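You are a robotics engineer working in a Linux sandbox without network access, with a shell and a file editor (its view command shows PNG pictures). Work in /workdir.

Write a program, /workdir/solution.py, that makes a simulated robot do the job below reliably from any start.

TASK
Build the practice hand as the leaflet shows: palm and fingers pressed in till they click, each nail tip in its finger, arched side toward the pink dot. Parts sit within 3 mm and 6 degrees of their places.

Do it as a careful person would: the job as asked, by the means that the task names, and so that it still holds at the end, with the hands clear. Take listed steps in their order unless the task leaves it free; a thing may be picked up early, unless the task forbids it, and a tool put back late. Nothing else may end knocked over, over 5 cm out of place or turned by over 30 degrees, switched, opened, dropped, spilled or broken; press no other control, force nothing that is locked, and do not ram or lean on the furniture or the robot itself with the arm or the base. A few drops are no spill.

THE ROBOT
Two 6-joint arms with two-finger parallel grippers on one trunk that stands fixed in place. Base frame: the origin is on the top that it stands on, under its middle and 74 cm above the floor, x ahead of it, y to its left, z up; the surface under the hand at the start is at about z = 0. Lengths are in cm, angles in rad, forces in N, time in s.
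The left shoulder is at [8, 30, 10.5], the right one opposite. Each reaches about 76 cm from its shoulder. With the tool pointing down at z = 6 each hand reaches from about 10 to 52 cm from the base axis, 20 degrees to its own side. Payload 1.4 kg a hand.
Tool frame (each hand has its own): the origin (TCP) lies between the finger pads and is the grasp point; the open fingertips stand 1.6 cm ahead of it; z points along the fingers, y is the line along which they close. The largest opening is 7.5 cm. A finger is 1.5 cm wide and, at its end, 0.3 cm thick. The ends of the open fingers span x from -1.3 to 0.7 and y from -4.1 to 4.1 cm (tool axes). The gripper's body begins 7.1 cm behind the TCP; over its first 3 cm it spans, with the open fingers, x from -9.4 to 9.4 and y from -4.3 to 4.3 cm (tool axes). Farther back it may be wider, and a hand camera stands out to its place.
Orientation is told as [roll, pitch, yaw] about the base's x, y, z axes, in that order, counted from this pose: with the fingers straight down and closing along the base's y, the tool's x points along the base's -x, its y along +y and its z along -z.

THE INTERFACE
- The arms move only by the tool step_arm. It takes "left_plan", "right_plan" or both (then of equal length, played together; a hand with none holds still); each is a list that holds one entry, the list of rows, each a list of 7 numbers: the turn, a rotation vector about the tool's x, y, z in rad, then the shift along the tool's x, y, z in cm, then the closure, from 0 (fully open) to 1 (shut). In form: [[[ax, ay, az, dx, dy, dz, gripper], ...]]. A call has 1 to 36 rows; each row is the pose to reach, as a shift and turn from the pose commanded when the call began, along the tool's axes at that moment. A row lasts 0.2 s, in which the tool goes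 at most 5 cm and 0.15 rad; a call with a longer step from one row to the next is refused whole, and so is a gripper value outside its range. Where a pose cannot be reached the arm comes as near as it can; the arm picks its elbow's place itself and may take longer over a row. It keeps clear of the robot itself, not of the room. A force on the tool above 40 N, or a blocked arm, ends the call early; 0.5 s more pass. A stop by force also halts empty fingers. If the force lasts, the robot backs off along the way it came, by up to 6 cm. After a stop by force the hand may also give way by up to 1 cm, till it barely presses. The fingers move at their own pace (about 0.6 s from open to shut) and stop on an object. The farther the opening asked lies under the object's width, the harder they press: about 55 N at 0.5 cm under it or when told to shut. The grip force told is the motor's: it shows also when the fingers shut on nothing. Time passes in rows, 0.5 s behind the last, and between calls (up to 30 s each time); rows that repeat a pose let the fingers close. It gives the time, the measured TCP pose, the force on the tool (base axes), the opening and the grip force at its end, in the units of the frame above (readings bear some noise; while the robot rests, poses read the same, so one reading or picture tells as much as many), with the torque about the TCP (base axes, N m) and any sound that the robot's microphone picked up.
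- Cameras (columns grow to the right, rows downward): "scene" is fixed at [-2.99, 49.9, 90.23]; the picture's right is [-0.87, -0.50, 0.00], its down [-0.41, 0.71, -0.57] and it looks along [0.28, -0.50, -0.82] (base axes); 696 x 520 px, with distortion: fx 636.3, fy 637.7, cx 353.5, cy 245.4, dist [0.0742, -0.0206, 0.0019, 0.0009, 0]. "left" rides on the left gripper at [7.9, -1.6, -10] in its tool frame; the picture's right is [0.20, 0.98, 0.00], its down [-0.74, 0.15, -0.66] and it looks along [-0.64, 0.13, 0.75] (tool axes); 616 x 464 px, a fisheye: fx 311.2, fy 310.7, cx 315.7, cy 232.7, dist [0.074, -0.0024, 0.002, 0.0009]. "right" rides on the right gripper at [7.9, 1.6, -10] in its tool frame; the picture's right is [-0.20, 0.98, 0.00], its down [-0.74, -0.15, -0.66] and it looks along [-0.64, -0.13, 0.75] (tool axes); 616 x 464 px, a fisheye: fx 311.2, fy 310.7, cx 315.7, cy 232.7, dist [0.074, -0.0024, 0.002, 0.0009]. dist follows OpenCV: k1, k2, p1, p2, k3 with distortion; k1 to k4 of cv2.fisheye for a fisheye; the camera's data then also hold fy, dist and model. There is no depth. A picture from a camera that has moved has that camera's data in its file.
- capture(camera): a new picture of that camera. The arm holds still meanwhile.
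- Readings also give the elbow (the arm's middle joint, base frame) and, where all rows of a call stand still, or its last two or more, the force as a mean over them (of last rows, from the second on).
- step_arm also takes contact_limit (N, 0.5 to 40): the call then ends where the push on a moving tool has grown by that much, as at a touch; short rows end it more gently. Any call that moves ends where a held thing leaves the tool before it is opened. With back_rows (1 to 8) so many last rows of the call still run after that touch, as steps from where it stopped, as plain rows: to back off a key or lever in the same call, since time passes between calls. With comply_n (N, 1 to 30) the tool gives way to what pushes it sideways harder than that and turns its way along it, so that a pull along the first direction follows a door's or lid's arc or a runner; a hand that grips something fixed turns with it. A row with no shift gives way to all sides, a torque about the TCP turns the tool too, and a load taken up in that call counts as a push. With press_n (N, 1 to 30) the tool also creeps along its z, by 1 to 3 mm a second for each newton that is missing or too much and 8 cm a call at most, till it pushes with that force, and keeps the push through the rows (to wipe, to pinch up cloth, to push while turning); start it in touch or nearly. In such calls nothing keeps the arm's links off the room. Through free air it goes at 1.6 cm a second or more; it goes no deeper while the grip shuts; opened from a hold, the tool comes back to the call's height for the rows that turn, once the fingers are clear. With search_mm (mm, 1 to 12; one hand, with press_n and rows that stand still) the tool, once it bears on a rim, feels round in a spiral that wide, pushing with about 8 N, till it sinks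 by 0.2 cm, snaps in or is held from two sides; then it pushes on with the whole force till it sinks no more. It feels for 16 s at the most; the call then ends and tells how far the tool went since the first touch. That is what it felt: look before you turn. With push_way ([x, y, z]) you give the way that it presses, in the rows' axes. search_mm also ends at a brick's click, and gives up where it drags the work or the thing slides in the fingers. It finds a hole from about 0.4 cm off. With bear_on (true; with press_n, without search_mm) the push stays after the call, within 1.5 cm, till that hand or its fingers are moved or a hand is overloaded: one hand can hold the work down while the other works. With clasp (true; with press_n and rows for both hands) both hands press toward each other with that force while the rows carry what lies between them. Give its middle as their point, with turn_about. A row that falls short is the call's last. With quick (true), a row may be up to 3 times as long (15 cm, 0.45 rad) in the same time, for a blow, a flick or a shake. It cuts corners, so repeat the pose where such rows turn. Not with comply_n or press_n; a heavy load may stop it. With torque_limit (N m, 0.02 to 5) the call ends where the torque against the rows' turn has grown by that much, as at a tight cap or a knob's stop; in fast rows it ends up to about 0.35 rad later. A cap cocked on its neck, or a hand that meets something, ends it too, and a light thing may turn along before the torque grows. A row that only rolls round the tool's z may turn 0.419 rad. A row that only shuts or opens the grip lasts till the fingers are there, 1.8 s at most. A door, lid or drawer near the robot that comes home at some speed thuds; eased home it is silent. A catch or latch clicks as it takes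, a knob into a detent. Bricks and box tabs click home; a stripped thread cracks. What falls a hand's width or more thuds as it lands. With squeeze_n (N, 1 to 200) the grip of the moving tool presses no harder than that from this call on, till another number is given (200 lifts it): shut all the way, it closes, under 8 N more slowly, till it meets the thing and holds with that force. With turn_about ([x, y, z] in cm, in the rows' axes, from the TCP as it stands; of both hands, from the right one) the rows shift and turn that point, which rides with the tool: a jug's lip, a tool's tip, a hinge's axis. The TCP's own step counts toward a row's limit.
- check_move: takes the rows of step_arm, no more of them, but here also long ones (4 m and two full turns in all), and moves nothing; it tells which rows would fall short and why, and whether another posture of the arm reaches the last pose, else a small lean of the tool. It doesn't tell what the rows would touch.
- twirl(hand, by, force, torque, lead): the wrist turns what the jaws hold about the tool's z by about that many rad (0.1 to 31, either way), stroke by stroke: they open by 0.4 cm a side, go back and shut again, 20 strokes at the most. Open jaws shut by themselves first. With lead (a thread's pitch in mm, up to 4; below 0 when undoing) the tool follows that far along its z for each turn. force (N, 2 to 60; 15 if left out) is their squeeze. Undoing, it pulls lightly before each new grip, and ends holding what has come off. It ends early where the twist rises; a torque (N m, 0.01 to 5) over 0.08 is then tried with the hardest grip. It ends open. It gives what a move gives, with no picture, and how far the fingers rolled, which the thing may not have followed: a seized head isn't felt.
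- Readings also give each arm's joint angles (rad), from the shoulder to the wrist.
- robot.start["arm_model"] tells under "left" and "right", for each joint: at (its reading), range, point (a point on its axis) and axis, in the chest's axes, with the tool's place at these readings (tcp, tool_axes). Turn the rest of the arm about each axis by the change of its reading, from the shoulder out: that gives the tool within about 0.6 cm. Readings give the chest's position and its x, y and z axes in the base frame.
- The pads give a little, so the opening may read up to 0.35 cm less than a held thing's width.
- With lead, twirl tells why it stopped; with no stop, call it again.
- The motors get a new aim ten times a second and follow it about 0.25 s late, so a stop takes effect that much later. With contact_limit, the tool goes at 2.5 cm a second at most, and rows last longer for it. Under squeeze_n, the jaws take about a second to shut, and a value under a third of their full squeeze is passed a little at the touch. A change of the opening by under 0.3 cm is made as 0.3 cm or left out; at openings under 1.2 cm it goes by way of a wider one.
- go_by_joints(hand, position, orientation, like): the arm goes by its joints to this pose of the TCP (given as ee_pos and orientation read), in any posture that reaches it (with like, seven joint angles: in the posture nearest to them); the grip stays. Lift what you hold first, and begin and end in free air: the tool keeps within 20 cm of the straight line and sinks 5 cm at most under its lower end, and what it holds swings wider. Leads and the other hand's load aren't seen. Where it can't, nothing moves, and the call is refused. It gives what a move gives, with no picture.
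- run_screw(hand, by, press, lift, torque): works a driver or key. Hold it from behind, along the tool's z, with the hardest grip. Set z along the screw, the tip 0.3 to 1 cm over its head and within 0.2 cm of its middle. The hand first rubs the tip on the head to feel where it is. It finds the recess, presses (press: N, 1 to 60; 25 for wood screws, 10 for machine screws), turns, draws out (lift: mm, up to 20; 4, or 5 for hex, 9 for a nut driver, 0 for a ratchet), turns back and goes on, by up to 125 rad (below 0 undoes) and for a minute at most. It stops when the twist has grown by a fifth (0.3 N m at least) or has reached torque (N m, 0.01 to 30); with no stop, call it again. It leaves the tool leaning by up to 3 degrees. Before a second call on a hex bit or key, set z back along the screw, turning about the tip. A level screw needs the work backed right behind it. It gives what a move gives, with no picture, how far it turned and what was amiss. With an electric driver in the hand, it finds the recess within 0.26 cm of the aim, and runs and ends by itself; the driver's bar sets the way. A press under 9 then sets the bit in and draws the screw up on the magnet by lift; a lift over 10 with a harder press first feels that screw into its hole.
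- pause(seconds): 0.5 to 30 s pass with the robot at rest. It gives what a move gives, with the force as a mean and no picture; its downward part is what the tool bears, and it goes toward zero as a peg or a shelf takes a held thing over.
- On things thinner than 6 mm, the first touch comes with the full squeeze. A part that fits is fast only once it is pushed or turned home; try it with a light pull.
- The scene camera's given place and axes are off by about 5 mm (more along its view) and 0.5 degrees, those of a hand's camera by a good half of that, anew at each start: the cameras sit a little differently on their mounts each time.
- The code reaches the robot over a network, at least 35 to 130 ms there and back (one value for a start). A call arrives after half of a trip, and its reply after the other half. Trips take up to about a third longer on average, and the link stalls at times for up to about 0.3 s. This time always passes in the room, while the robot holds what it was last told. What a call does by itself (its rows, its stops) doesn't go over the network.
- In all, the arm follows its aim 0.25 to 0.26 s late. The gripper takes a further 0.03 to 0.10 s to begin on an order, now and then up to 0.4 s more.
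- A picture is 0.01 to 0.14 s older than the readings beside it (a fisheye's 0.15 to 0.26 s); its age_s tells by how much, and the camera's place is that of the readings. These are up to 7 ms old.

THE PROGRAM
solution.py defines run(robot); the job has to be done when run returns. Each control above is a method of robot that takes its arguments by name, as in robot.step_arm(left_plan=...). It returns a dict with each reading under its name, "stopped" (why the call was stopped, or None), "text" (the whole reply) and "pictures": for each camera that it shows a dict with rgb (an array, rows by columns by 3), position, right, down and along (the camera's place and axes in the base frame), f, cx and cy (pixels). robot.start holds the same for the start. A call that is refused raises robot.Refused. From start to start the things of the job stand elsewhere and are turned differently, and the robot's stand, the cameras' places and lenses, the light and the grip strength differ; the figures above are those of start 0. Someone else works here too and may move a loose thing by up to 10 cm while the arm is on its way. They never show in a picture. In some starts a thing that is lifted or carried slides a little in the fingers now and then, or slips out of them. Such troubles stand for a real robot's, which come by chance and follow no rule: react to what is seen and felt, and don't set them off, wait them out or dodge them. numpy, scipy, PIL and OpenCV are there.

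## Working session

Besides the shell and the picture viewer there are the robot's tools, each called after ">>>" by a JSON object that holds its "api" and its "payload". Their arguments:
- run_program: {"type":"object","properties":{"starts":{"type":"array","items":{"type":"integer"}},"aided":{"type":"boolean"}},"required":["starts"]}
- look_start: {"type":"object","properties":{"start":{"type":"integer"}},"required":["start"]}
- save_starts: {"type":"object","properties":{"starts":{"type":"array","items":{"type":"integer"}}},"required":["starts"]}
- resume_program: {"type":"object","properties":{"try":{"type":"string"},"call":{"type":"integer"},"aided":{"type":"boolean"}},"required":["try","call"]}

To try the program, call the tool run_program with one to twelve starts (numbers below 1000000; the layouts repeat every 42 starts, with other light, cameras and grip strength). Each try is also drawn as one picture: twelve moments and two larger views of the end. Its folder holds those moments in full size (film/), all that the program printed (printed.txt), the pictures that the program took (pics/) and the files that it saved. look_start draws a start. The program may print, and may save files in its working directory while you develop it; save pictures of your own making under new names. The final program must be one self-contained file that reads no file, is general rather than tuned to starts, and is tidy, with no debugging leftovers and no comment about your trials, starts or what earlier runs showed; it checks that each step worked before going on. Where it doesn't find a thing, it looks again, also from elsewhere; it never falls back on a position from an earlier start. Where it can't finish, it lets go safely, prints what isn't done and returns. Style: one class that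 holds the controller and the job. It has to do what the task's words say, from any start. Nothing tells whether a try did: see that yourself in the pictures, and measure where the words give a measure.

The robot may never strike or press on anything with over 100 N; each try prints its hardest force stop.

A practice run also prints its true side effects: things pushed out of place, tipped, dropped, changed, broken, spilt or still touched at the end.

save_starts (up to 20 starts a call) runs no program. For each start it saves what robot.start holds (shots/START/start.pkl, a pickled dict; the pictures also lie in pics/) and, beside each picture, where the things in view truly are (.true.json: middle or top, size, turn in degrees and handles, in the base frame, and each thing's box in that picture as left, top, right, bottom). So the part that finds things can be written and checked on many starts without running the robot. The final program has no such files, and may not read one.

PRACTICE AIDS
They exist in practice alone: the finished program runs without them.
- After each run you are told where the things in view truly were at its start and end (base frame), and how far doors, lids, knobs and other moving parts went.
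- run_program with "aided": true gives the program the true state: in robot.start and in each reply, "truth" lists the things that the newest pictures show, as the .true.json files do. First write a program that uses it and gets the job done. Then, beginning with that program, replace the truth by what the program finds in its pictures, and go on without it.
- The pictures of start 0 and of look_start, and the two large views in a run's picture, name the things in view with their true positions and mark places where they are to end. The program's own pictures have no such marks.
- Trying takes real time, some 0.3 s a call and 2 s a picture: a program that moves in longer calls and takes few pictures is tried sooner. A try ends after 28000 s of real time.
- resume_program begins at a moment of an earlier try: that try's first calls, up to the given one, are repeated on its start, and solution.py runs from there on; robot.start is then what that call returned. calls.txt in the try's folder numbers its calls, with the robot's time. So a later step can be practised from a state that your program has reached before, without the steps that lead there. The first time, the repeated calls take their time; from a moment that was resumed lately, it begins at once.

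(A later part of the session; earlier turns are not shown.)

```bash
cd /workdir/dev; cat p50_control.py
```

```text
# ---------------------------------------------------------------- the robot and its job

# What an arm's readings leave out, joint by joint: a fixed offset, give under torque, slack and a
# rest that changes with posture; then the shift and turn of its base. Means and deviations.
ARM_ERROR = np.array([[0] * 6, [1, 1, 0.5, 3, 5, 1], [-2.2, 0, 0, -0.2, 0, -1], [0] * 6, [0] * 6]) / 1000
ARM_DOUBT = np.array([[20, 25, 30, 35, 35, 35], [0.5, 0.5, 0.5, 1.5, 2, 1], [0.8] * 6, [1.5, 1.5, 1.5, 3, 3, 3],
                      [800, 800, 800, 15, 15, 15]]) / 1000
FRICTION_LAG = np.array([[5, 5, 5, 7, 7, 10], [0, 1.7, 1.9, 7, 7, 0]]) / 1000  # rad unloaded, and per N m
PICTURE_DOUBT = np.array([0.012] * 3 + [0.002] * 3)
EMPTY = 0.07  # jaws that shut further hold nothing
HANDOVER_COST, TRIES, ROLL_MARGIN = 2.5, 18, 10
GRIP_FORCES, TOP_FORCES, LONGEST_LEAD = (10, 15, 19, 23, 27), (15, 20, 24, 28, 32, 36), 24.0
UNSEATED = np.diag(np.square([0.05, 0.05, 0.2, 0.05, 0.05, 0.05]))
SLIGHT = np.diag(np.square([0.1, 0.1, 0.02, 0.01, 0.01, 0.02]))


class Trouble(Exception):
    """A step went wrong, and is to be tried again; a grave one counts as several tries."""

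    def __init__(self, text, weight=1):
        super().__init__(text)
        self.weight = weight


class HandBuilder:
    """Drives both arms, keeps an estimate of where everything is, and builds the practice hand."""

    def __init__(self, robot):
        self.robot, self.rng = robot, np.random.default_rng(0)
        self.spread = np.zeros((0, 0))  # covariance of all that is estimated
        self.arms, self.things, self.cameras = {}, {}, {}
        for hand in SIDE:
            arm = SimpleNamespace(name=hand, error=ARM_ERROR.copy(), slot=self.new_slot(ARM_DOUBT.ravel()),
                                  q=None, aim=None, closure=0.0, opening=FULL_OPENING, held=None, hold=None,
                                  synced=False, friction=np.outer([-1, 1], np.ones(6)), lead=np.zeros(6))
            self.arms[hand] = arm
            self.cameras[hand] = self.new_body(hand, None, arm, nominal_mount(hand), [0.25] * 3 + [0.004] * 3)
        for name, shape in KINDS.items():
            self.things[name] = self.new_body(name, shape)
        for name, (rack, T) in RACKED.items():
            self.put(self.things[name], self.things[rack], T, IN_SEAT)
        self.unseen = [LOW_THINGS, LEAFLET_ZONE, *CORNER_WALLS]  # what may stand in the way, for all that is known
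        self.shunned = []  # hands and tool poses at which something went wrong
        self.sounds, self.fit = [], None
        self.lenses = robot.start["pictures"]
        self.gains = {name: np.ones(3) for name in self.cameras}
        self.read(robot.start)

    # ------------------------------------------------------------ the estimate

    def new_slot(self, doubt):
        size = len(self.spread)
        self.spread = np.pad(self.spread, (0, len(doubt)))
        self.spread[size:, size:] = np.diag(np.square(doubt))
        return slice(size, size + len(doubt))

    def new_body(self, name, kind, parent=None, T=None, doubt=(0,) * 6):
        """Something with a pose T on its parent (a body, an arm or the table); None while it isn't found."""
        return SimpleNamespace(name=name, kind=kind, parent=parent, T=T, slot=self.new_slot(doubt),
                               last=OPEN_TABLE, merit=0.0, sure=False, may_have_rolled=False, fell=False,
                               maybe_seated=False, clicked=False, pushed=0, unseen=0, home=False)

    def put(self, body, parent, T, doubt):
        """Sets a body anew; its doubt is six deviations or a covariance, in its own frame."""
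        body.parent, body.T = parent, T
        self.spread[body.slot] = self.spread[:, body.slot] = 0
        self.loosen(body, doubt)

    def loosen(self, body, doubt):
        self.spread[body.slot, body.slot] += doubt if np.ndim(doubt) == 2 else np.diag(np.square(doubt))

    def reframe(self, body, T):
        """Takes a body to lie at T from where it was thought to lie, as surely as before."""
        into = adjoint(inv(T))
        body.T, self.spread = body.T @ T, self.spread.copy()
        self.spread[body.slot] = into @ self.spread[body.slot]
        self.spread[:, body.slot] = self.spread[:, body.slot] @ into.T

    def lay(self, body, T, far, turned, rolled=0.01, tilted=0.004):
        """Sets a body on the table, unsure by `far` along it, `turned` about the upright, `rolled` about its own z."""
        into = np.kron(np.eye(2), T[:3, :3].T)
        doubt = into @ np.diag(np.square([far, far, 4 * tilted, tilted, tilted, turned])) @ into.T
        doubt[5, 5] += rolled ** 2
        self.put(body, None, T, doubt)

    def lose(self, thing):
        """Gives up a thing's place; one that fell just over its rack may have dropped back into it."""
        thing.last, held = self.where(thing)[:3, 3], self.is_arm(thing.parent)
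        thing.parent, thing.T, thing.sure, thing.home, thing.fell = None, None, False, False, True
        if held and thing.name in RACKED:
            rack, T = self.things[RACKED[thing.name][0]], RACKED[thing.name][1]
            if self.is_found(rack) and norm((self.where(rack) @ T)[:3, 3] - thing.last) < 4:
                self.put(thing, rack, T, IN_SEAT)
                rack.sure = False

    def is_arm(self, body):
        return any(body is arm for arm in self.arms.values())

    def other(self, arm):
        return self.arms[OTHER[arm.name]]

    @staticmethod
    def error_terms(arm, q, lag):
        ones = np.ones_like(q)
        return np.stack([ones, weight_torque(arm.name, q) - STIFFNESS * lag, ones * np.tanh(lag / 0.004), ones], -2)

    def true_joints(self, arm, q, lag=0.0):
        return q + (self.error_terms(arm, q, lag) * arm.error[:4]).sum(-2)

    @staticmethod
    def base_error(arm):
        base = shift(*shoulder(arm.name))
        return base @ nudge(arm.error[4]) @ inv(base)

    def tool_pose(self, arm, q, lag=0.0):
        return self.base_error(arm) @ fk(arm.name, self.true_joints(arm, q, lag))

    def joints_for(self, arm, T, lag=0.0):
        """The joint readings at which the tool truly stands at T."""
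        q = ik(arm.name, inv(self.base_error(arm)) @ T)
        return q - (self.error_terms(arm, q - arm.error[0], lag) * arm.error[:4]).sum(-2)

    def where(self, body):
        if body is None:
            return np.eye(4)
        if self.is_arm(body):
            return self.tool_pose(body, body.q, body.aim - body.q)
        return self.where(body.parent) @ body.T

    def sway(self, body):
        """How a body moves in the base frame with each estimated number."""
        if body is None:
            return np.zeros((6, len(self.spread)))
        if self.is_arm(body):
            rates, lag = self.sway(None), body.aim - body.q
            joints = jacobian(body.name, self.true_joints(body, body.q, lag), np.zeros(3))
            rates[:, body.slot] = np.hstack([joints * term for term in self.error_terms(body, body.q, lag)]
                                            + [adjoint(shift(*shoulder(body.name)))])
            return rates
        rates = self.sway(body.parent)
        rates[:, body.slot] += adjoint(self.where(body))
        return rates

    def relative_sway(self, body, reference):
        return adjoint(inv(self.where(body))) @ (self.sway(body) - self.sway(reference))

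    def correct(self, change):
        for arm in self.arms.values():
            arm.error = arm.error + change[arm.slot].reshape(5, 6)
        for body in [*self.cameras.values(), *self.things.values()]:
            if body.T is not None:
                body.T = body.T @ nudge(change[body.slot])

    def found(self):
        return [thing for thing in self.things.values() if self.is_found(thing)]

    def is_found(self, body):
        return body is None or self.is_arm(body) or (body.T is not None and self.is_found(body.parent))

    # ------------------------------------------------------------ seeing

    def capture(self, name):
        return self.develop(name, self.robot.capture(camera=name)["pictures"][name])

    def develop(self, name, pic):
        soft = cv2.GaussianBlur(pic["rgb"].astype(np.float32), (0, 0), 0.6) * self.gains[name].astype(np.float32)
        return dict(pic, name=name, soft=soft, grain=grain(soft))

    def stage(self, pic):
        """Lists in a picture all that is expected in it, in the camera's frame."""
        into = inv(self.where(self.cameras[pic["name"]]))
        shapes = [(arm, gripper_mesh(arm.opening)) for arm in self.arms.values()]
        shapes += [(thing, thing.kind.mesh) for thing in self.found()]
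        pic["items"] = [SimpleNamespace(body=body, mesh=mesh, T=into @ self.where(body), pic=pic)
                        for body, mesh in shapes]
        balls = [self.arm_balls(arm, arm.q)[JAW_BALLS:] for arm in self.arms.values() if arm.name != pic["name"]]
        pic["balls"] = carried(into, np.vstack(balls + [filled(FIXTURES[:2])]))
        return pic["items"]

    def match(self, pics, bodies, moved_by=None):
        """Fits bodies to pictures that were taken as the robot now stands; the estimate stays as it is."""
        items = [item for pic in pics for item in self.stage(pic) if any(item.body is body for body in bodies)
                 and in_picture(pic, project(pic, app(item.T, item.mesh.corners[::3]))).any()]
        fit = SimpleNamespace(pics=pics, items=items, change=np.zeros(len(self.spread)), gained=0.0, strain=0.0)
        if items:
            A = np.vstack([self.relative_sway(item.body, self.cameras[item.pic["name"]]) for item in items])
            shared = self.spread @ A.T
            spread = A @ shared + np.diag(np.tile(PICTURE_DOUBT ** 2, len(items)))
            expected = np.zeros(len(A)) if moved_by is None else -A @ moved_by
            motions, weight = fit_items(items, expected, spread)
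            pull = np.linalg.solve(spread, motions - expected)
            fit.change, fit.strain = shared @ pull - (0 if moved_by is None else moved_by), pull @ (motions - expected)
            fit.gained = shared @ np.linalg.solve(np.eye(len(A)) + weight @ spread, weight) @ shared.T
        return fit

    def accept(self, fit):
        self.correct(fit.change)
        self.spread = self.spread - fit.gained
        self.spread = (self.spread + self.spread.T) / 2

    # ------------------------------------------------------------ free space

    def arm_balls(self, arm, q, openings=None):
        gripper = gripper_balls(arm.name, *(openings or [arm.opening]))
        q, base = self.true_joints(arm, q), self.base_error(arm)
        links = link_balls(arm.name, q)
        links[..., :3] = links[..., :3] @ base[:3, :3].T + base[:3, 3]
        return np.concatenate([carried(base @ fk(arm.name, q), gripper), links], -2)

    def rides_on(self, body, carrier):
        return body is carrier or (body is not None and not self.is_arm(body) and self.rides_on(body.parent, carrier))

    def obstacles(self, arm, ignore=()):
        things = [t for t in self.found() if not self.rides_on(t, arm) and not any(t is i for i in ignore)]
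        return FIXTURES + self.unseen + [s for thing in things for s in placed(thing.kind.prisms, self.where(thing))]

    def room(self, arm, q, ignore=(), openings=None, partner=None):
        """The gap that postures leave to the table, the things, the other arm and the arm's own upper part."""
        other = self.other(arm)
        jaws, body, upper, fore = np.split(self.arm_balls(arm, q, openings), [-LINK_BALLS - BODY_BALLS, -LINK_BALLS, 4 - LINK_BALLS], -2)
        if arm.held is not None and not any(arm.held is i for i in ignore):
            jaws = np.concatenate([carried(self.tool_pose(arm, q) @ arm.held.T, arm.held.kind.balls), jaws], -2)
        hand = np.concatenate([jaws[..., ::3, :], body], -2)[..., None, :]
        upper = np.concatenate([upper, fore[..., :1, :]], -2)[..., None, :, :]
        own = (norm(hand[..., :3] - upper[..., :3]) - hand[..., 3] - upper[..., 3]).min((-1, -2))
        balls = np.concatenate([jaws, np.concatenate([body, fore], -2) + [0, 0, 0, 0.7]], -2)
        partner = self.arm_balls(other, other.q) if partner is None else partner
        return np.min([gap_to_table(balls), gap_to_prisms(balls, self.obstacles(arm, ignore), 3.0),
                       gap_to_balls(balls, partner, 3.0), own], 0)

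    # ------------------------------------------------------------ moving

    def read(self, reply):
        self.reply = reply
        self.sounds += re.findall("snap|pop|thud", str(reply.get("heard")))
        for hand, arm in self.arms.items():
            R = Rotation.from_euler("xyz", reply[hand + "_orientation"]).as_matrix() @ DOWN
            q, arm.opening = ik(hand, pose(R, reply[hand + "_ee_pos"])), reply[hand + "_grip_width"]
            if arm.q is not None:
                keep, rest = np.exp(-max(norm(q - arm.q) - 0.004, 0) / 0.8), np.arange(18, 24) + arm.slot.start
                arm.error[3] *= keep
                self.spread[rest] *= keep
                self.spread[:, rest] *= keep
                self.spread[rest, rest] += (1 - keep ** 2) * ARM_DOUBT[3] ** 2
            arm.q = q
            if not arm.synced:
                arm.aim, arm.lead = q, np.zeros(6)
        return reply

    def sync(self, arm):
        """Gives the arm its present pose as its aim, so that later rows count from a known pose."""
        T = fk(arm.name, arm.q)
        try:
            reply = self.robot.go_by_joints(hand=arm.name, position=T[:3, 3].tolist(),
                                            orientation=Rotation.from_matrix(T[:3, :3] @ DOWN).as_euler("xyz").tolist())
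        except self.robot.Refused:
            return
        arm.aim, arm.synced = arm.q, not reply["stopped"]
        self.read(reply)

    def play(self, aims, **options):
        """Sends rows of joint aims, by hand; tells whether all of them were played."""
        for hand in aims:
            if not self.arms[hand].synced:
                self.sync(self.arms[hand])
        aims = {hand: self.short_rows(self.arms[hand], rows) for hand, rows in aims.items()}
        count = max(len(rows) for rows in aims.values())
        for first in range(0, count, 36):
            plans = {}
            for hand, rows in aims.items():
                arm = self.arms[hand]
                rows = rows[np.minimum(np.arange(first, min(first + 36, count)), len(rows) - 1)]
                steps = twist(inv(fk(hand, arm.aim)) @ fk(hand, rows))
                plans[hand + "_plan"] = [np.c_[steps[:, 3:], steps[:, :3], np.full(len(rows), arm.closure)].tolist()]
                arm.aim = rows[-1]
            reply = self.robot.step_arm(**plans, **options)
            whole = not reply["stopped"] and not any(re.search("out of reach|leant on", key) and hand in key
                                                     for key in reply for hand in aims)
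            for hand in aims:
                self.arms[hand].synced &= whole
            self.read(reply)
            self.check_holds()
            if not whole:
                return False
        return True

    def check_holds(self):
        stopped = str(self.reply["stopped"])
        for arm in self.arms.values():
            part = arm.held
            if part is not None and (arm.opening < EMPTY or ("left the tool" in stopped and f"({arm.name} " in stopped)):
                arm.held = arm.hold = None
                if part.parent is arm:
                    self.lose(part)
                    raise Trouble(f"the {part.name} slipped out of the {arm.name} hand")

    @staticmethod
    def short_rows(arm, rows):
        """Splits the rows that would step too far."""
        rows = np.vstack([arm.aim, rows])
        T = fk(arm.name, rows)
        steps = twist(inv(T[:-1]) @ T[1:])
        sizes = np.maximum(norm(steps[:, :3]) / 4.9, norm(steps[:, 3:]) / 0.147)
        parts = np.where(sizes < 1, 1, np.ceil(1.3 * sizes)).astype(int)
        return np.vstack([np.linspace(a, b, n + 1)[1:] for a, b, n in zip(rows, rows[1:], parts)])

    @staticmethod
    def paced(arm, way, pace):
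        """Rows along a way through joint space, easing in and out; at pace 1 they are nearly the longest allowed."""
        way = np.vstack([way[:1]] + [between(a, b, 0.02) for a, b in zip(way, way[1:])])
        T = fk(arm.name, way)
        steps = twist(inv(T[:-1]) @ T[1:])
        costs = np.max([norm(steps[:, :3]) / 4.2, norm(steps[:, 3:]) / 0.125, abs(np.diff(way, axis=0)).max(1) / 0.16], 0)
        marks = np.r_[0, np.cumsum(costs + 1e-9)]
        count = int(np.ceil(marks[-1] / pace)) + 2
        speeds = np.minimum(np.minimum(np.arange(1, count + 1), np.arange(count, 0, -1)) * 0.5, 1)
        speeds[[0, -1]] = 0.35
        at = np.cumsum(speeds) / speeds.sum() * marks[-1]
        return np.stack([np.interp(at, marks, joint) for joint in way.T], -1)

    @staticmethod
    def lags(arm, q):
        """How far friction holds each joint back on its way down and on its way up."""
        return arm.friction * (FRICTION_LAG[0] + FRICTION_LAG[1] * abs(weight_torque(arm.name, q)))

    def led(self, arm, rows):
        """Aims that run ahead of the wanted joint angles by what friction holds each joint back."""
        aims, last = [], arm.q
        arm.lead = np.clip(arm.aim - arm.q, *self.lags(arm, arm.q))
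        for q in rows:
            arm.lead = np.clip(arm.lead + 6 * (q - last), *self.lags(arm, q))
            aims.append(q + arm.lead)
            last = q
        return aims

    def follow(self, ways, pace=1.0, hold=2, learn=True):
        """Takes arms from where they are along ways through joint space; if hindered, they back off."""
        aims, moving, tracks = {}, {}, {}
        for hand, way in ways.items():
            arm = self.arms[hand]
            if not arm.synced:
                self.sync(arm)
            way = np.vstack([arm.q, way])
            moving[hand], tracks[hand] = way[-1] - way[-2], self.paced(arm, way, pace)
            rows = self.led(arm, tracks[hand])
            aims[hand] = rows + rows[-1:] * hold
        whole = self.play(aims)
        for hand in () if whole else ways:
            reached = norm(tracks[hand] - self.arms[hand].q).argmin()
            self.play({hand: tracks[hand][reached::-1][:int(5 / pace)]})
        for hand in ways if whole and learn else ():
            arm = self.arms[hand]
            seen = np.clip(abs(arm.friction) * (arm.aim - arm.q) / self.lags(arm, arm.q), 0.3, 2)
            for friction, share, sign in zip(arm.friction, seen, (-1, 1)):
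                friction += 0.2 * (sign * share - friction) * (sign * moving[hand] > 0.03)
        return whole

    def rest_postures(self, arm):
        s = SIDE[arm.name]
        return np.array([[yaw * s, q2, q3, q4, 0, 0] for yaw in (0.5, 0, -0.5)
                         for q2, q3, q4 in ((-0.5, 1.6, 1.0), (0.0, 1.1, 1.2))])

    def route(self, arm, goal):
        ends = self.tool_pose(arm, np.array([arm.q, goal]))
        exits = self.joints_for(arm, np.vstack([shift(0, 0, up) @ ends @ shift(0, 0, -back)
                                                for up, back in ((0, 4), (0, 8), (4, 0), (8, 0), (5, 5))]))
        vias = np.vstack([exits[margin(exits) > 0.05], self.rest_postures(arm)])
        return find_route(arm.q, goal, lambda q: self.room(arm, q), vias, self.rng)

    def park(self, arm):
        rest = self.rest_postures(arm)[0]
        if abs(arm.q - rest).max() > 0.05:
            way, other = self.route(arm, rest), self.other(arm)
            if way is None and other.held is None:
                clear = self.route(other, self.rest_postures(other)[0])
                way = clear and self.follow({other.name: clear}) and self.route(arm, rest)
            if not way or not self.follow({arm.name: way}, hold=0, learn=False):
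                raise Trouble(f"the {arm.name} arm can't go to its rest")

    def travel(self, arm, goal, onward=()):
        """Takes an arm to a posture; the other makes way if it stands near that or the onward postures."""
        other = self.other(arm)
        if margin(goal) < -0.01 or self.room(arm, goal, partner=NOBODY) < -0.1:
            raise Trouble(f"no room for the {arm.name} arm")
        balls = self.arm_balls(arm, np.vstack([goal, *onward]))
        if other.held is None and gap_to_balls(balls, self.arm_balls(other, other.q)).min() < 2.5:
            self.park(other)
        way = self.route(arm, goal)
        if way is None and other.held is None:
            self.park(other)
            way = self.route(arm, goal)
        if way is None:
            raise Trouble(f"no free way for the {arm.name} arm")
        if not self.follow({arm.name: way}):
            self.shunned.append((arm, self.tool_pose(arm, goal)))
            raise Trouble(f"the {arm.name} arm was stopped: {self.reply['stopped']}")

    def line(self, arm, *corners):
        """Joint angles that take the tool straight from pose to pose, beginning where it is."""
        poses = [self.where(arm)]
        for corner in corners:
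            start, step = poses[-1], twist(inv(poses[-1]) @ corner)
            count = 1 + int(norm(step[:3]) / 0.5 + norm(step[3:]) / 0.05)
            poses += list(start @ nudge(np.linspace(0, 1, count + 1)[1:, None] * step))
        return np.clip(self.joints_for(arm, np.array(poses[1:])), LOW, HIGH)

    def glide(self, arm, *corners, pace=0.2):
        if not self.follow({arm.name: self.line(arm, *corners)}, pace, learn=False):
            raise Trouble(f"the {arm.name} arm didn't get all the way")

    def ready_jaws(self, arm, opening):
        """Opens or shuts empty jaws where they meet nothing."""
        if abs(opening - arm.opening) > 0.2:
            if self.room(arm, arm.q, openings=list(np.linspace(arm.opening, opening, 4))) < 0.8:
                self.park(arm)
            self.set_jaws(arm, opening)

    def set_jaws(self, arm, opening):
        arm.closure = float(np.clip(1 - opening / FULL_OPENING, 0, 1))
        self.play({arm.name: [arm.aim] * 2})
```

```bash
cd /workdir/dev; cat p55_look.py p57_find.py
```

```text
    # ------------------------------------------------------------ looking

    def balance(self, pic):
        """Sets a camera's white from the green of the table."""
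        x, y = grid(np.arange(5.0, 55), np.arange(-45.0, 55))
        pixels = project(pic, app(inv(self.where(self.cameras[pic["name"]])), np.c_[x, y, 0 * x]))
        colours = sample(cv2.blur(pic["rgb"].astype(np.float32), (5, 5)), pixels[None, in_picture(pic, pixels)])[0]
        colours = colours[colours[:, 1] > 0.6 * np.percentile(colours[:, 1], 90)]
        redness = chroma(colours)[:, 0]
        table = np.median(colours[redness < np.percentile(redness, 10) + 0.06], 0)
        red, yellow = TONES[TABLE]
        self.gains[pic["name"]] = (124 * np.exp([red, 0, red / 2 - yellow]) - 4) / table

    def calibrate_cameras(self):
        """Finds how each hand's camera sits from its own jaws, at two openings."""
        for closure in (0.5, 0.0):
            for arm in self.arms.values():
                arm.closure = closure
            self.play({hand: [arm.aim] * 5 for hand, arm in self.arms.items()})
            for hand, arm in self.arms.items():
                pic = self.capture(hand)
                for _ in range(2):
                    self.accept(self.match([pic], [arm]))

    def share_seen(self, arm, eyes, points, hiding):
        """For camera poses, the share of the points that neither the gripper nor the given balls hide."""
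        local, pic = app(inv(eyes), points), self.lenses[arm.name]
        seen = in_picture(pic, project(pic, local), 20) & ~behind_balls(local, carried(inv(eyes), hiding))
        for opening in (arm.opening - 0.8, arm.opening + 0.8):
            ahead = depth(unit(local).reshape(-1, 3), gripper_mesh(opening), inv(self.cameras[arm.name].T))
            seen &= ahead.reshape(seen.shape) > norm(local)
        return seen.mean(-1)

    def viewpoints(self, arm, points, reach, dips, ignore=(), partner=None, count=4000):
        """Free postures whose camera looks at some points: joints, camera poses and the share seen."""
        heading, dip, roll, far, x, y = self.rng.uniform([-np.pi, dips[0], -np.pi, reach[0], -0.15, -0.25],
                                                         [np.pi, dips[1], np.pi, reach[1], 0.5, 0.25], (count, 6)).T
        R = rz(heading) @ ry(dip + np.pi / 2) @ rz(roll)
        eyes = pose(R @ rx(-x) @ ry(y), points.mean(0) - far[:, None] * R[:, :, 2])
        q = self.joints_for(arm, eyes @ inv(self.cameras[arm.name].T))
        k = np.flatnonzero(margin(q) > 0.08)[:400]
        k = k[self.room(arm, q[k], partner=None if partner is None else np.vstack(partner)) > 2.5][:150] if len(k) else k
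        if not len(k):
            return q[k], eyes[k], far[k]
        other = self.other(arm)
        hiding = [carried(self.where(t), t.kind.balls) for t in self.found() if not any(t is i for i in ignore)]
        hiding = np.vstack(hiding + [self.arm_balls(other, other.q) if partner is None else partner[1]])
        hiding = hiding[norm(hiding[:, :3] - points.mean(0)) < reach[1] + 4]
        return q[k], eyes[k], self.share_seen(arm, eyes[k], points, hiding)

    def settle(self):
        self.read(self.robot.pause(seconds=0.6))

    def watch(self, arm, points, reach, dips, ignore=(), partner=None, prefer=None):
        """Takes an arm's camera to where it sees some points well; prefer(ways) rates the sides to look from."""
        q, eyes, share = self.viewpoints(arm, points, reach, dips, ignore, partner, 8000)
        ways = eyes[:, :3, 3] - points.mean(0)
        merit = 3 * share - 0.06 * norm(ways) - 0.1 * norm(q - arm.q) + (prefer(unit(ways)) if prefer else 0)
        for k in np.argsort(-merit)[:4]:
            if share[k] > 0.5:
                way = self.route(arm, q[k])
                if way is not None:
                    return self.follow({arm.name: way})
        return False

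    @staticmethod
    def quality(fit, *bodies):
        """How well the outlines of bodies lie on edges, from 0 to 1; a short outline counts for less."""
        items = [item for item in fit.items if any(item.body is body for body in bodies)]
        return sum(item.score * item.count for item in items) / (6 + sum(item.count for item in items))

    def recognise(self, pics, body, about, doubt, wider=()):
        """Takes in what pictures show of a body and those about it.

        It may have moved as far as `doubt` says; the `wider` doubts are tried if that doesn't fit well.
        """
        self.snapshot(pics, body, about, doubt)  # DEV
        spread, T, best = self.spread, body.T, None
        for attempt, doubt in enumerate([0.03 * doubt] + 6 * [doubt] + list(wider)):
            self.spread, body.T, astray = spread.copy(), T, {3: 0.008, 4: 0.025}.get(attempt, 0)
            self.loosen(body, doubt)
            for pic in pics:
                offsets = self.arms[pic["name"]].slot.start + np.arange(6)
                self.spread[offsets, offsets] += astray ** 2
            if attempt > 1 and not astray:
                guess = self.rng.multivariate_normal(np.zeros(6), doubt)
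                body.T = best.T @ nudge(best.fit.change[body.slot] + 0.3 * guess) if attempt % 3 == 2 else T @ nudge(guess)
            fit = self.match(pics, [body, *about])
            flaws = sum(max(0.7 - item.score, 0) * min(item.count / 150, 1) for item in fit.items)
            merit = self.quality(fit, body) - 0.5 * flaws - 0.025 * (attempt > 0) - 0.25 * np.sqrt(astray)
            if best is None or merit > best.merit:
                best = SimpleNamespace(merit=merit, fit=fit, spread=self.spread, T=body.T)
            if best.merit > (0.65 if attempt < 6 else 0.55) and (attempt > 0 or fit.strain < 30):
                break
        self.spread, body.T = best.spread, best.T
        self.seen(pics, best.fit, body, attempt)  # DEV
        if self.quality(best.fit, body) < 0.44:
            self.spread, body.T = spread, T
            return False
        self.accept(best.fit)
        self.fit = best.fit
        return True

    def check_roll(self, part):
        """Tries a finger that has lain loose at several rolls in the latest pictures; the ledge at its tip tells."""
        if not part.may_have_rolled:
            return
        spread, T, tried = self.spread, part.T, []
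        for roll in np.arange(0, 6, np.pi / (4 if part.parent is None else 2)):
            self.reframe(part, pose(rz(roll)))
            self.loosen(part, [0.01, 0.01, 0.02, 0.005, 0.005, 0.25])
            fit = self.match(self.fit.pics, [part])
            merit = sum(item.count * (item.score - 0.35) for item in fit.items) - ROLL_MARGIN * (roll > 0)
            tried.append(SimpleNamespace(roll=roll, merit=merit, fit=fit, spread=self.spread, T=part.T))
            self.spread, part.T = spread, T
        best = max(tried, key=lambda trial: trial.merit)
        print('   roll', [round(t.merit + ROLL_MARGIN - tried[0].merit) for t in tried[1:]])  # DEV
        if best is not tried[0]:
            self.spread, part.T = best.spread, best.T
            self.accept(best.fit)
            raise Trouble(f"the {part.name} is turned another way")
        rival = max(trial.merit for trial in tried if np.cos(trial.roll) < 0.1)
        part.may_have_rolled = part.parent is None or best.merit - rival < 3 * ROLL_MARGIN

    def shows(self, body):
        """Whether the latest pictures leave it open that a body is where it is thought to be."""
        items = [item for item in self.fit.items if item.body is body]
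        return sum(item.count for item in items) < 40 or self.quality(self.fit, body) > 0.3

    def study(self, arms, body, about, doubt, wider=()):
        self.settle()
        return self.recognise([self.capture(arm.name) for arm in arms], body, about, doubt, wider)

    def family(self, body):
        """The things that belong with a body: all that stands on the same thing on the table."""
        while body.parent is not None and not self.is_arm(body.parent):
            body = body.parent
        return [thing for thing in self.found() if self.rides_on(thing, body)]

    # ------------------------------------------------------------ finding

    def hidden(self, pic, points, near, support=None):
        """Pixels of points, and which of them are out of sight, far off or over 14 cm from `near`."""
        eye = self.where(self.cameras[pic["name"]])
        balls = [self.arm_balls(arm, arm.q)[:JAW_BALLS if arm.name == pic["name"] else None] for arm in self.arms.values()]
        balls += [carried(self.where(t), t.kind.balls) for t in self.found() if t is not support] + [filled(FIXTURES[:6])]
        balls = carried(inv(eye), np.vstack(balls) + [0, 0, 0, 0.35]).astype(np.float32)
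        local = app(inv(eye), points).astype(np.float32)
        pixels = project(pic, local)
        hidden = ~in_picture(pic, pixels) | (local[:, 2] < 1) | (norm(local) > 2 * eye[2, 3])
        if near is not None:
            hidden |= norm((points - near)[:, :2]) > 14
        if support is not None:
            hidden |= distance(placed(support.kind.prisms, self.where(support))[0], points) > 4
        for k in np.array_split(np.flatnonzero(~hidden), 20):
            hidden[k] = behind_balls(local[k], balls)
        return pixels, hidden

    def flattened(self, pic, near, support):
        """A picture laid flat on the table or on a support's top: the height, the colours and which cells show."""
        level = 0.0 if support is None else 2 * support.kind.prisms[0].half[2]
        pixels, hidden = self.hidden(pic, np.stack(grid(TABLE_X, TABLE_Y, [level]), -1), near, support)
        shape = len(TABLE_X), len(TABLE_Y)
        return level, sample(pic["soft"], pixels.reshape(*shape, 2)), ~hidden.reshape(shape)

    def supports(self):
        return [thing for thing in self.found() if thing.name in SUPPORTS]

    def lay_found(self, thing, T, far, turned):
        solids = [placed(support.kind.prisms, self.where(support))[0] for support in self.supports()]
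        leaning = thing.fell and gap_to_prisms(carried(T, thing.kind.balls), solids) < 0.4
        self.lay(thing, T, far, turned, 0.01 if thing.kind.slot is None else 2.5 * turned, 0.15 if leaning else 0.004)
        thing.may_have_rolled = thing.kind.rolls

    def toward_dot(self, pic, T):
        """Turns a pose of the stand to where its pink dot shows; None if it doesn't."""
        poses = T @ pose(rz(np.radians(range(0, 360, 3))))
        points = app(inv(self.where(self.cameras[pic["name"]])) @ poses, oval(0.5, 0.9, 1.37, 0, -4.42, 8))
        pink = likeness(sample(pic["soft"], project(pic, points)), PINK).mean(1)
        return poses[pink.argmax()] if pink.max() > 0.4 else None

    def search(self, pic, things, near=None):
        """Looks for things on the table in a picture, all over it or within 14 cm of a point.

        Earlier finds vie with the new ones, unless the picture shows their place from near by.
        """
        self.snapshot([pic], things, near, None)  # DEV
        eye, finds = self.where(self.cameras[pic["name"]])[:3, 3], []
        before = [thing.T if thing.parent is None else None for thing in things]
        for thing in things:
            thing.T, thing.sure = None, False
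        maps = [self.flattened(pic, near, support) for support in [None] + self.supports() * any(t.fell for t in things)]
        for thing, last in zip(things, before):
            if last is not None and (near is None or self.hidden(pic, app(last, thing.kind.balls[:, :3]), near)[1].mean() > 0.3):
                finds.append((thing.merit * (near is None), 1.0, thing, last))
            tried = []
            for level, colours, shown in maps if thing.fell else maps[:1]:
                signs = (evidence(colours, thing.kind.tone) * shown).astype(np.float32)
                tried += [(score, shift(0, 0, level) @ T) for score, T in candidates(signs, thing.kind, eye - level * Z)]
            for score, T in [(score, self.toward_dot(pic, T)) for score, T in tried[:3]] if thing.name == "stand" else tried:
                if T is not None:
                    self.lay_found(thing, T, 0.3, 0.12)
                    family = self.family(thing)
                    fit = self.match([pic], family)
                    quality = np.mean([self.quality(fit, thing), self.quality(fit, *family)])
                    finds.append((score + 2 * quality, quality, thing, T @ nudge(fit.change[thing.slot])))
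            thing.T = None
        for merit, quality, thing, T in sorted(finds, key=lambda find: -find[0]):
            taken = [s for other in self.found() for s in placed(other.kind.prisms, self.where(other))]
            if thing.T is None and quality > 0.58 and gap_to_prisms(carried(T, thing.kind.balls), taken) > -0.4:
                self.lay_found(thing, T, 0.4, 0.05)
                thing.merit = merit
        self.searched(pic, things, finds)  # DEV

    def search_leaflet(self, pic):
        """The leaflet is a printed sheet that leans back from an edge with bare table before it."""
        light, green = np.log(pic["soft"].mean(-1) + 15), greenness(pic["soft"])
        printed = cv2.blur((abs(cv2.GaussianBlur(light, (0, 0), 2.5) - light) > 0.1).astype(np.float32), (31, 31))
        signs = np.dstack([(1 - green) * np.clip(15 * printed - 0.3, -0.3, 1) - green, green]).astype(np.float32)
        x, up = grid(np.linspace(-20, 20, 7), [0.8, 4, 9, 15])
        sheet = np.c_[x, np.outer(up, [np.sin(0.47), np.cos(0.47)])]
        border = np.vstack([np.c_[np.linspace(-21, 21, 12), np.full(12, -1.0), np.zeros(12)],
                            [[x, y, 0] for x in (-22.5, 22.5) for y in (0, 1, 2)]])
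        into, best = inv(self.where(self.cameras[pic["name"]])), np.array([54, 0, -np.pi / 2])
        for spans, counts in (([21, 45, 0.9], (29, 37, 25)), ([2, 4, 0.1], (11, 11, 11))):
            places = best + np.stack(grid(*[np.linspace(-span, span, n) for span, n in zip(spans, counts)]), -1)
            poses, scores = pose(rz(places[:, 2]), places * [1, 1, 0]), 0
            for layer, points in enumerate((sheet, border)):
                pixels = project(pic, app(into @ poses, points))
                scores = scores + (sample(signs, pixels)[..., layer] * in_picture(pic, pixels)).mean(1)
            best = places[scores.argmax()]
        return scores.max(), poses[scores.argmax()]

    def find_leaflet(self):
        best = (0.0, shift(54, -15, 0) @ pose(rz(-np.pi / 2)))
        for arm in [self.arms["right"], self.arms["left"]] * 2:
            points = app(best[1], np.stack(grid([-23, -10, 10, 23], [0], [0, 10]), -1))
            if self.watch(arm, points, (32, 48), (0.3, 0.9), prefer=lambda ways: -ways @ best[1][:3, 1]):
                self.settle()
                pic = self.capture(arm.name)
                best = max(best, self.search_leaflet(pic), key=lambda find: find[0])
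                self.leaflet_seen(pic, best)  # DEV
            self.park(arm)
            if best[0] > 1.6:
                break
        if best[0] > 1.2:
            self.lay(self.things["leaflet"], best[1], 1.0, 0.04)
            self.unseen = [s for s in self.unseen if s is not LEAFLET_ZONE]

    def look_at(self, points, reach, dips, ignore=(), prefer=None):
        """A picture of some points by the nearest free hand that can see them; None if none can."""
        for arm in sorted(self.arms.values(), key=lambda arm: norm(points.mean(0) - shoulder(arm.name))):
            if arm.held is None:
                self.park(self.other(arm))
                self.ready_jaws(arm, max(arm.opening, 3.0))
                if self.watch(arm, points, reach, dips, ignore, prefer=prefer):
                    self.settle()
                    return self.capture(arm.name)
        return None

    def hunt(self, things, first):
        """Looks over the table from one place after another, beginning near a point, till things are found."""
        spots = sorted(np.stack(grid([14.0, 34, 54], [-36.0, -12, 12, 36], [0]), -1), key=lambda spot: norm(spot - first))
        for spot in [first * [1, 1, 0]] + spots * 2:
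            missing = [thing for thing in things if thing.T is None]
            pic = missing and self.look_at(spot + oval(10, 10, 0, count=8), (26, 36), (0.8, 1.5))
            missing += [t for t in self.found() if t.parent is None and not t.sure and t.kind.tone != GREY
                        and any(t.kind.tone == lost.kind.tone for lost in missing)]
            for group in ([t for t in missing if not t.kind.holds], [t for t in missing if t.kind.holds]):
                if pic and group:
                    self.search(pic, group)

    def locate(self, part):
        """Makes sure of a part's place from near by, and hunts for it if it isn't there."""
        def there(pic):
            return (self.is_found(part) and (part is root or self.recognise([pic], root, self.family(root), SLIGHT))
                    and self.recognise([pic], part, self.family(part), SLIGHT))

        for attempt in range(6):
            root = part.parent or part
            if not self.is_found(root):
                self.hunt([root], root.last)
            if not self.is_found(root):
                break
            root.last = self.where(root)[:3, 3]
            pic = self.look_at(app(self.where(part), part.kind.balls[:, :3]), (16, 24 + 3 * attempt),
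                               (0.6, 1.4) if part is root else (0.35, 0.8), self.family(part))
            if pic is None:
                continue
            if part is root or not there(pic):
                twins = [t for t in self.found() if t.parent is None and t is not root and t.kind.slot is not None]
                self.search(pic, [root] + twins * (root.kind.slot is not None), root.last)
                if not there(pic):
                    if attempt >= 2 and part is not root and self.is_found(part):
                        self.lose(part)
                    continue
            root.sure = True
            return self.check_roll(part)
        raise Trouble(f"the {part.name} wasn't found", 5)

    def calibrate_arm(self, arm):
        """Learns an arm's errors by looking at the stand from several sides."""
        stand, sides = self.things["stand"], []
        for _ in range(9):
            points = app(self.where(stand), np.vstack([oval(6, 6, 1, count=8), [[0, 0, 7], [0, -4.4, 1.5]]]))
            if len(sides) < 5 and self.watch(arm, points, (20, 30), (0.5, 1.4), [stand], prefer=lambda ways: 2 * np.min(
                    [norm(ways - side) for side in sides or [-Z]], 0)):
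                self.settle()
                pic = self.capture(arm.name)
                self.snapshot([pic], stand, [], 'cal'); self.shots += 1  # DEV
                fit = self.match([pic], [stand])
                self.correct(fit.change)
                again = self.match([pic], [stand], fit.change)
                print('   cal', arm.name, '%.2f %.0f' % (self.quality(again, stand), again.strain))  # DEV
                if self.quality(again, stand) > 0.6:
                    self.accept(again)
                    sides.append(unit(self.where(self.cameras[arm.name])[:3, 3] - points.mean(0)))
                else:
                    self.correct(-fit.change)
        self.park(arm)

    def survey(self):
        """Calibrates the cameras and the arms, and finds all the things."""
        for hand in SIDE:
            self.balance(self.develop(hand, self.lenses[hand]))
        self.follow({hand: np.vstack([self.line(arm, shift(-3, 0, 5) @ self.where(arm)), self.rest_postures(arm)[0]])
                     for hand, arm in self.arms.items()})
        self.calibrate_cameras()
        stand = self.things["stand"]
        self.hunt([stand], np.array([32.0, 8, 0]))
        if stand.T is None:
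            raise Trouble("the stand wasn't found")
        self.lay(stand, stand.T, 2.5, 0.08)
        self.unseen = [LOW_THINGS, LEAFLET_ZONE, *placed([BACK_WALL], stand.T)]
        for arm in self.arms.values():
            self.park(self.other(arm))
            self.calibrate_arm(arm)
        stand.sure = True
        self.find_leaflet()
        self.hunt([thing for thing in self.things.values() if thing.parent is None and thing.name != "leaflet"], stand.T[:3, 3])
        self.unseen = [s for s in self.unseen if s is not LOW_THINGS]
```

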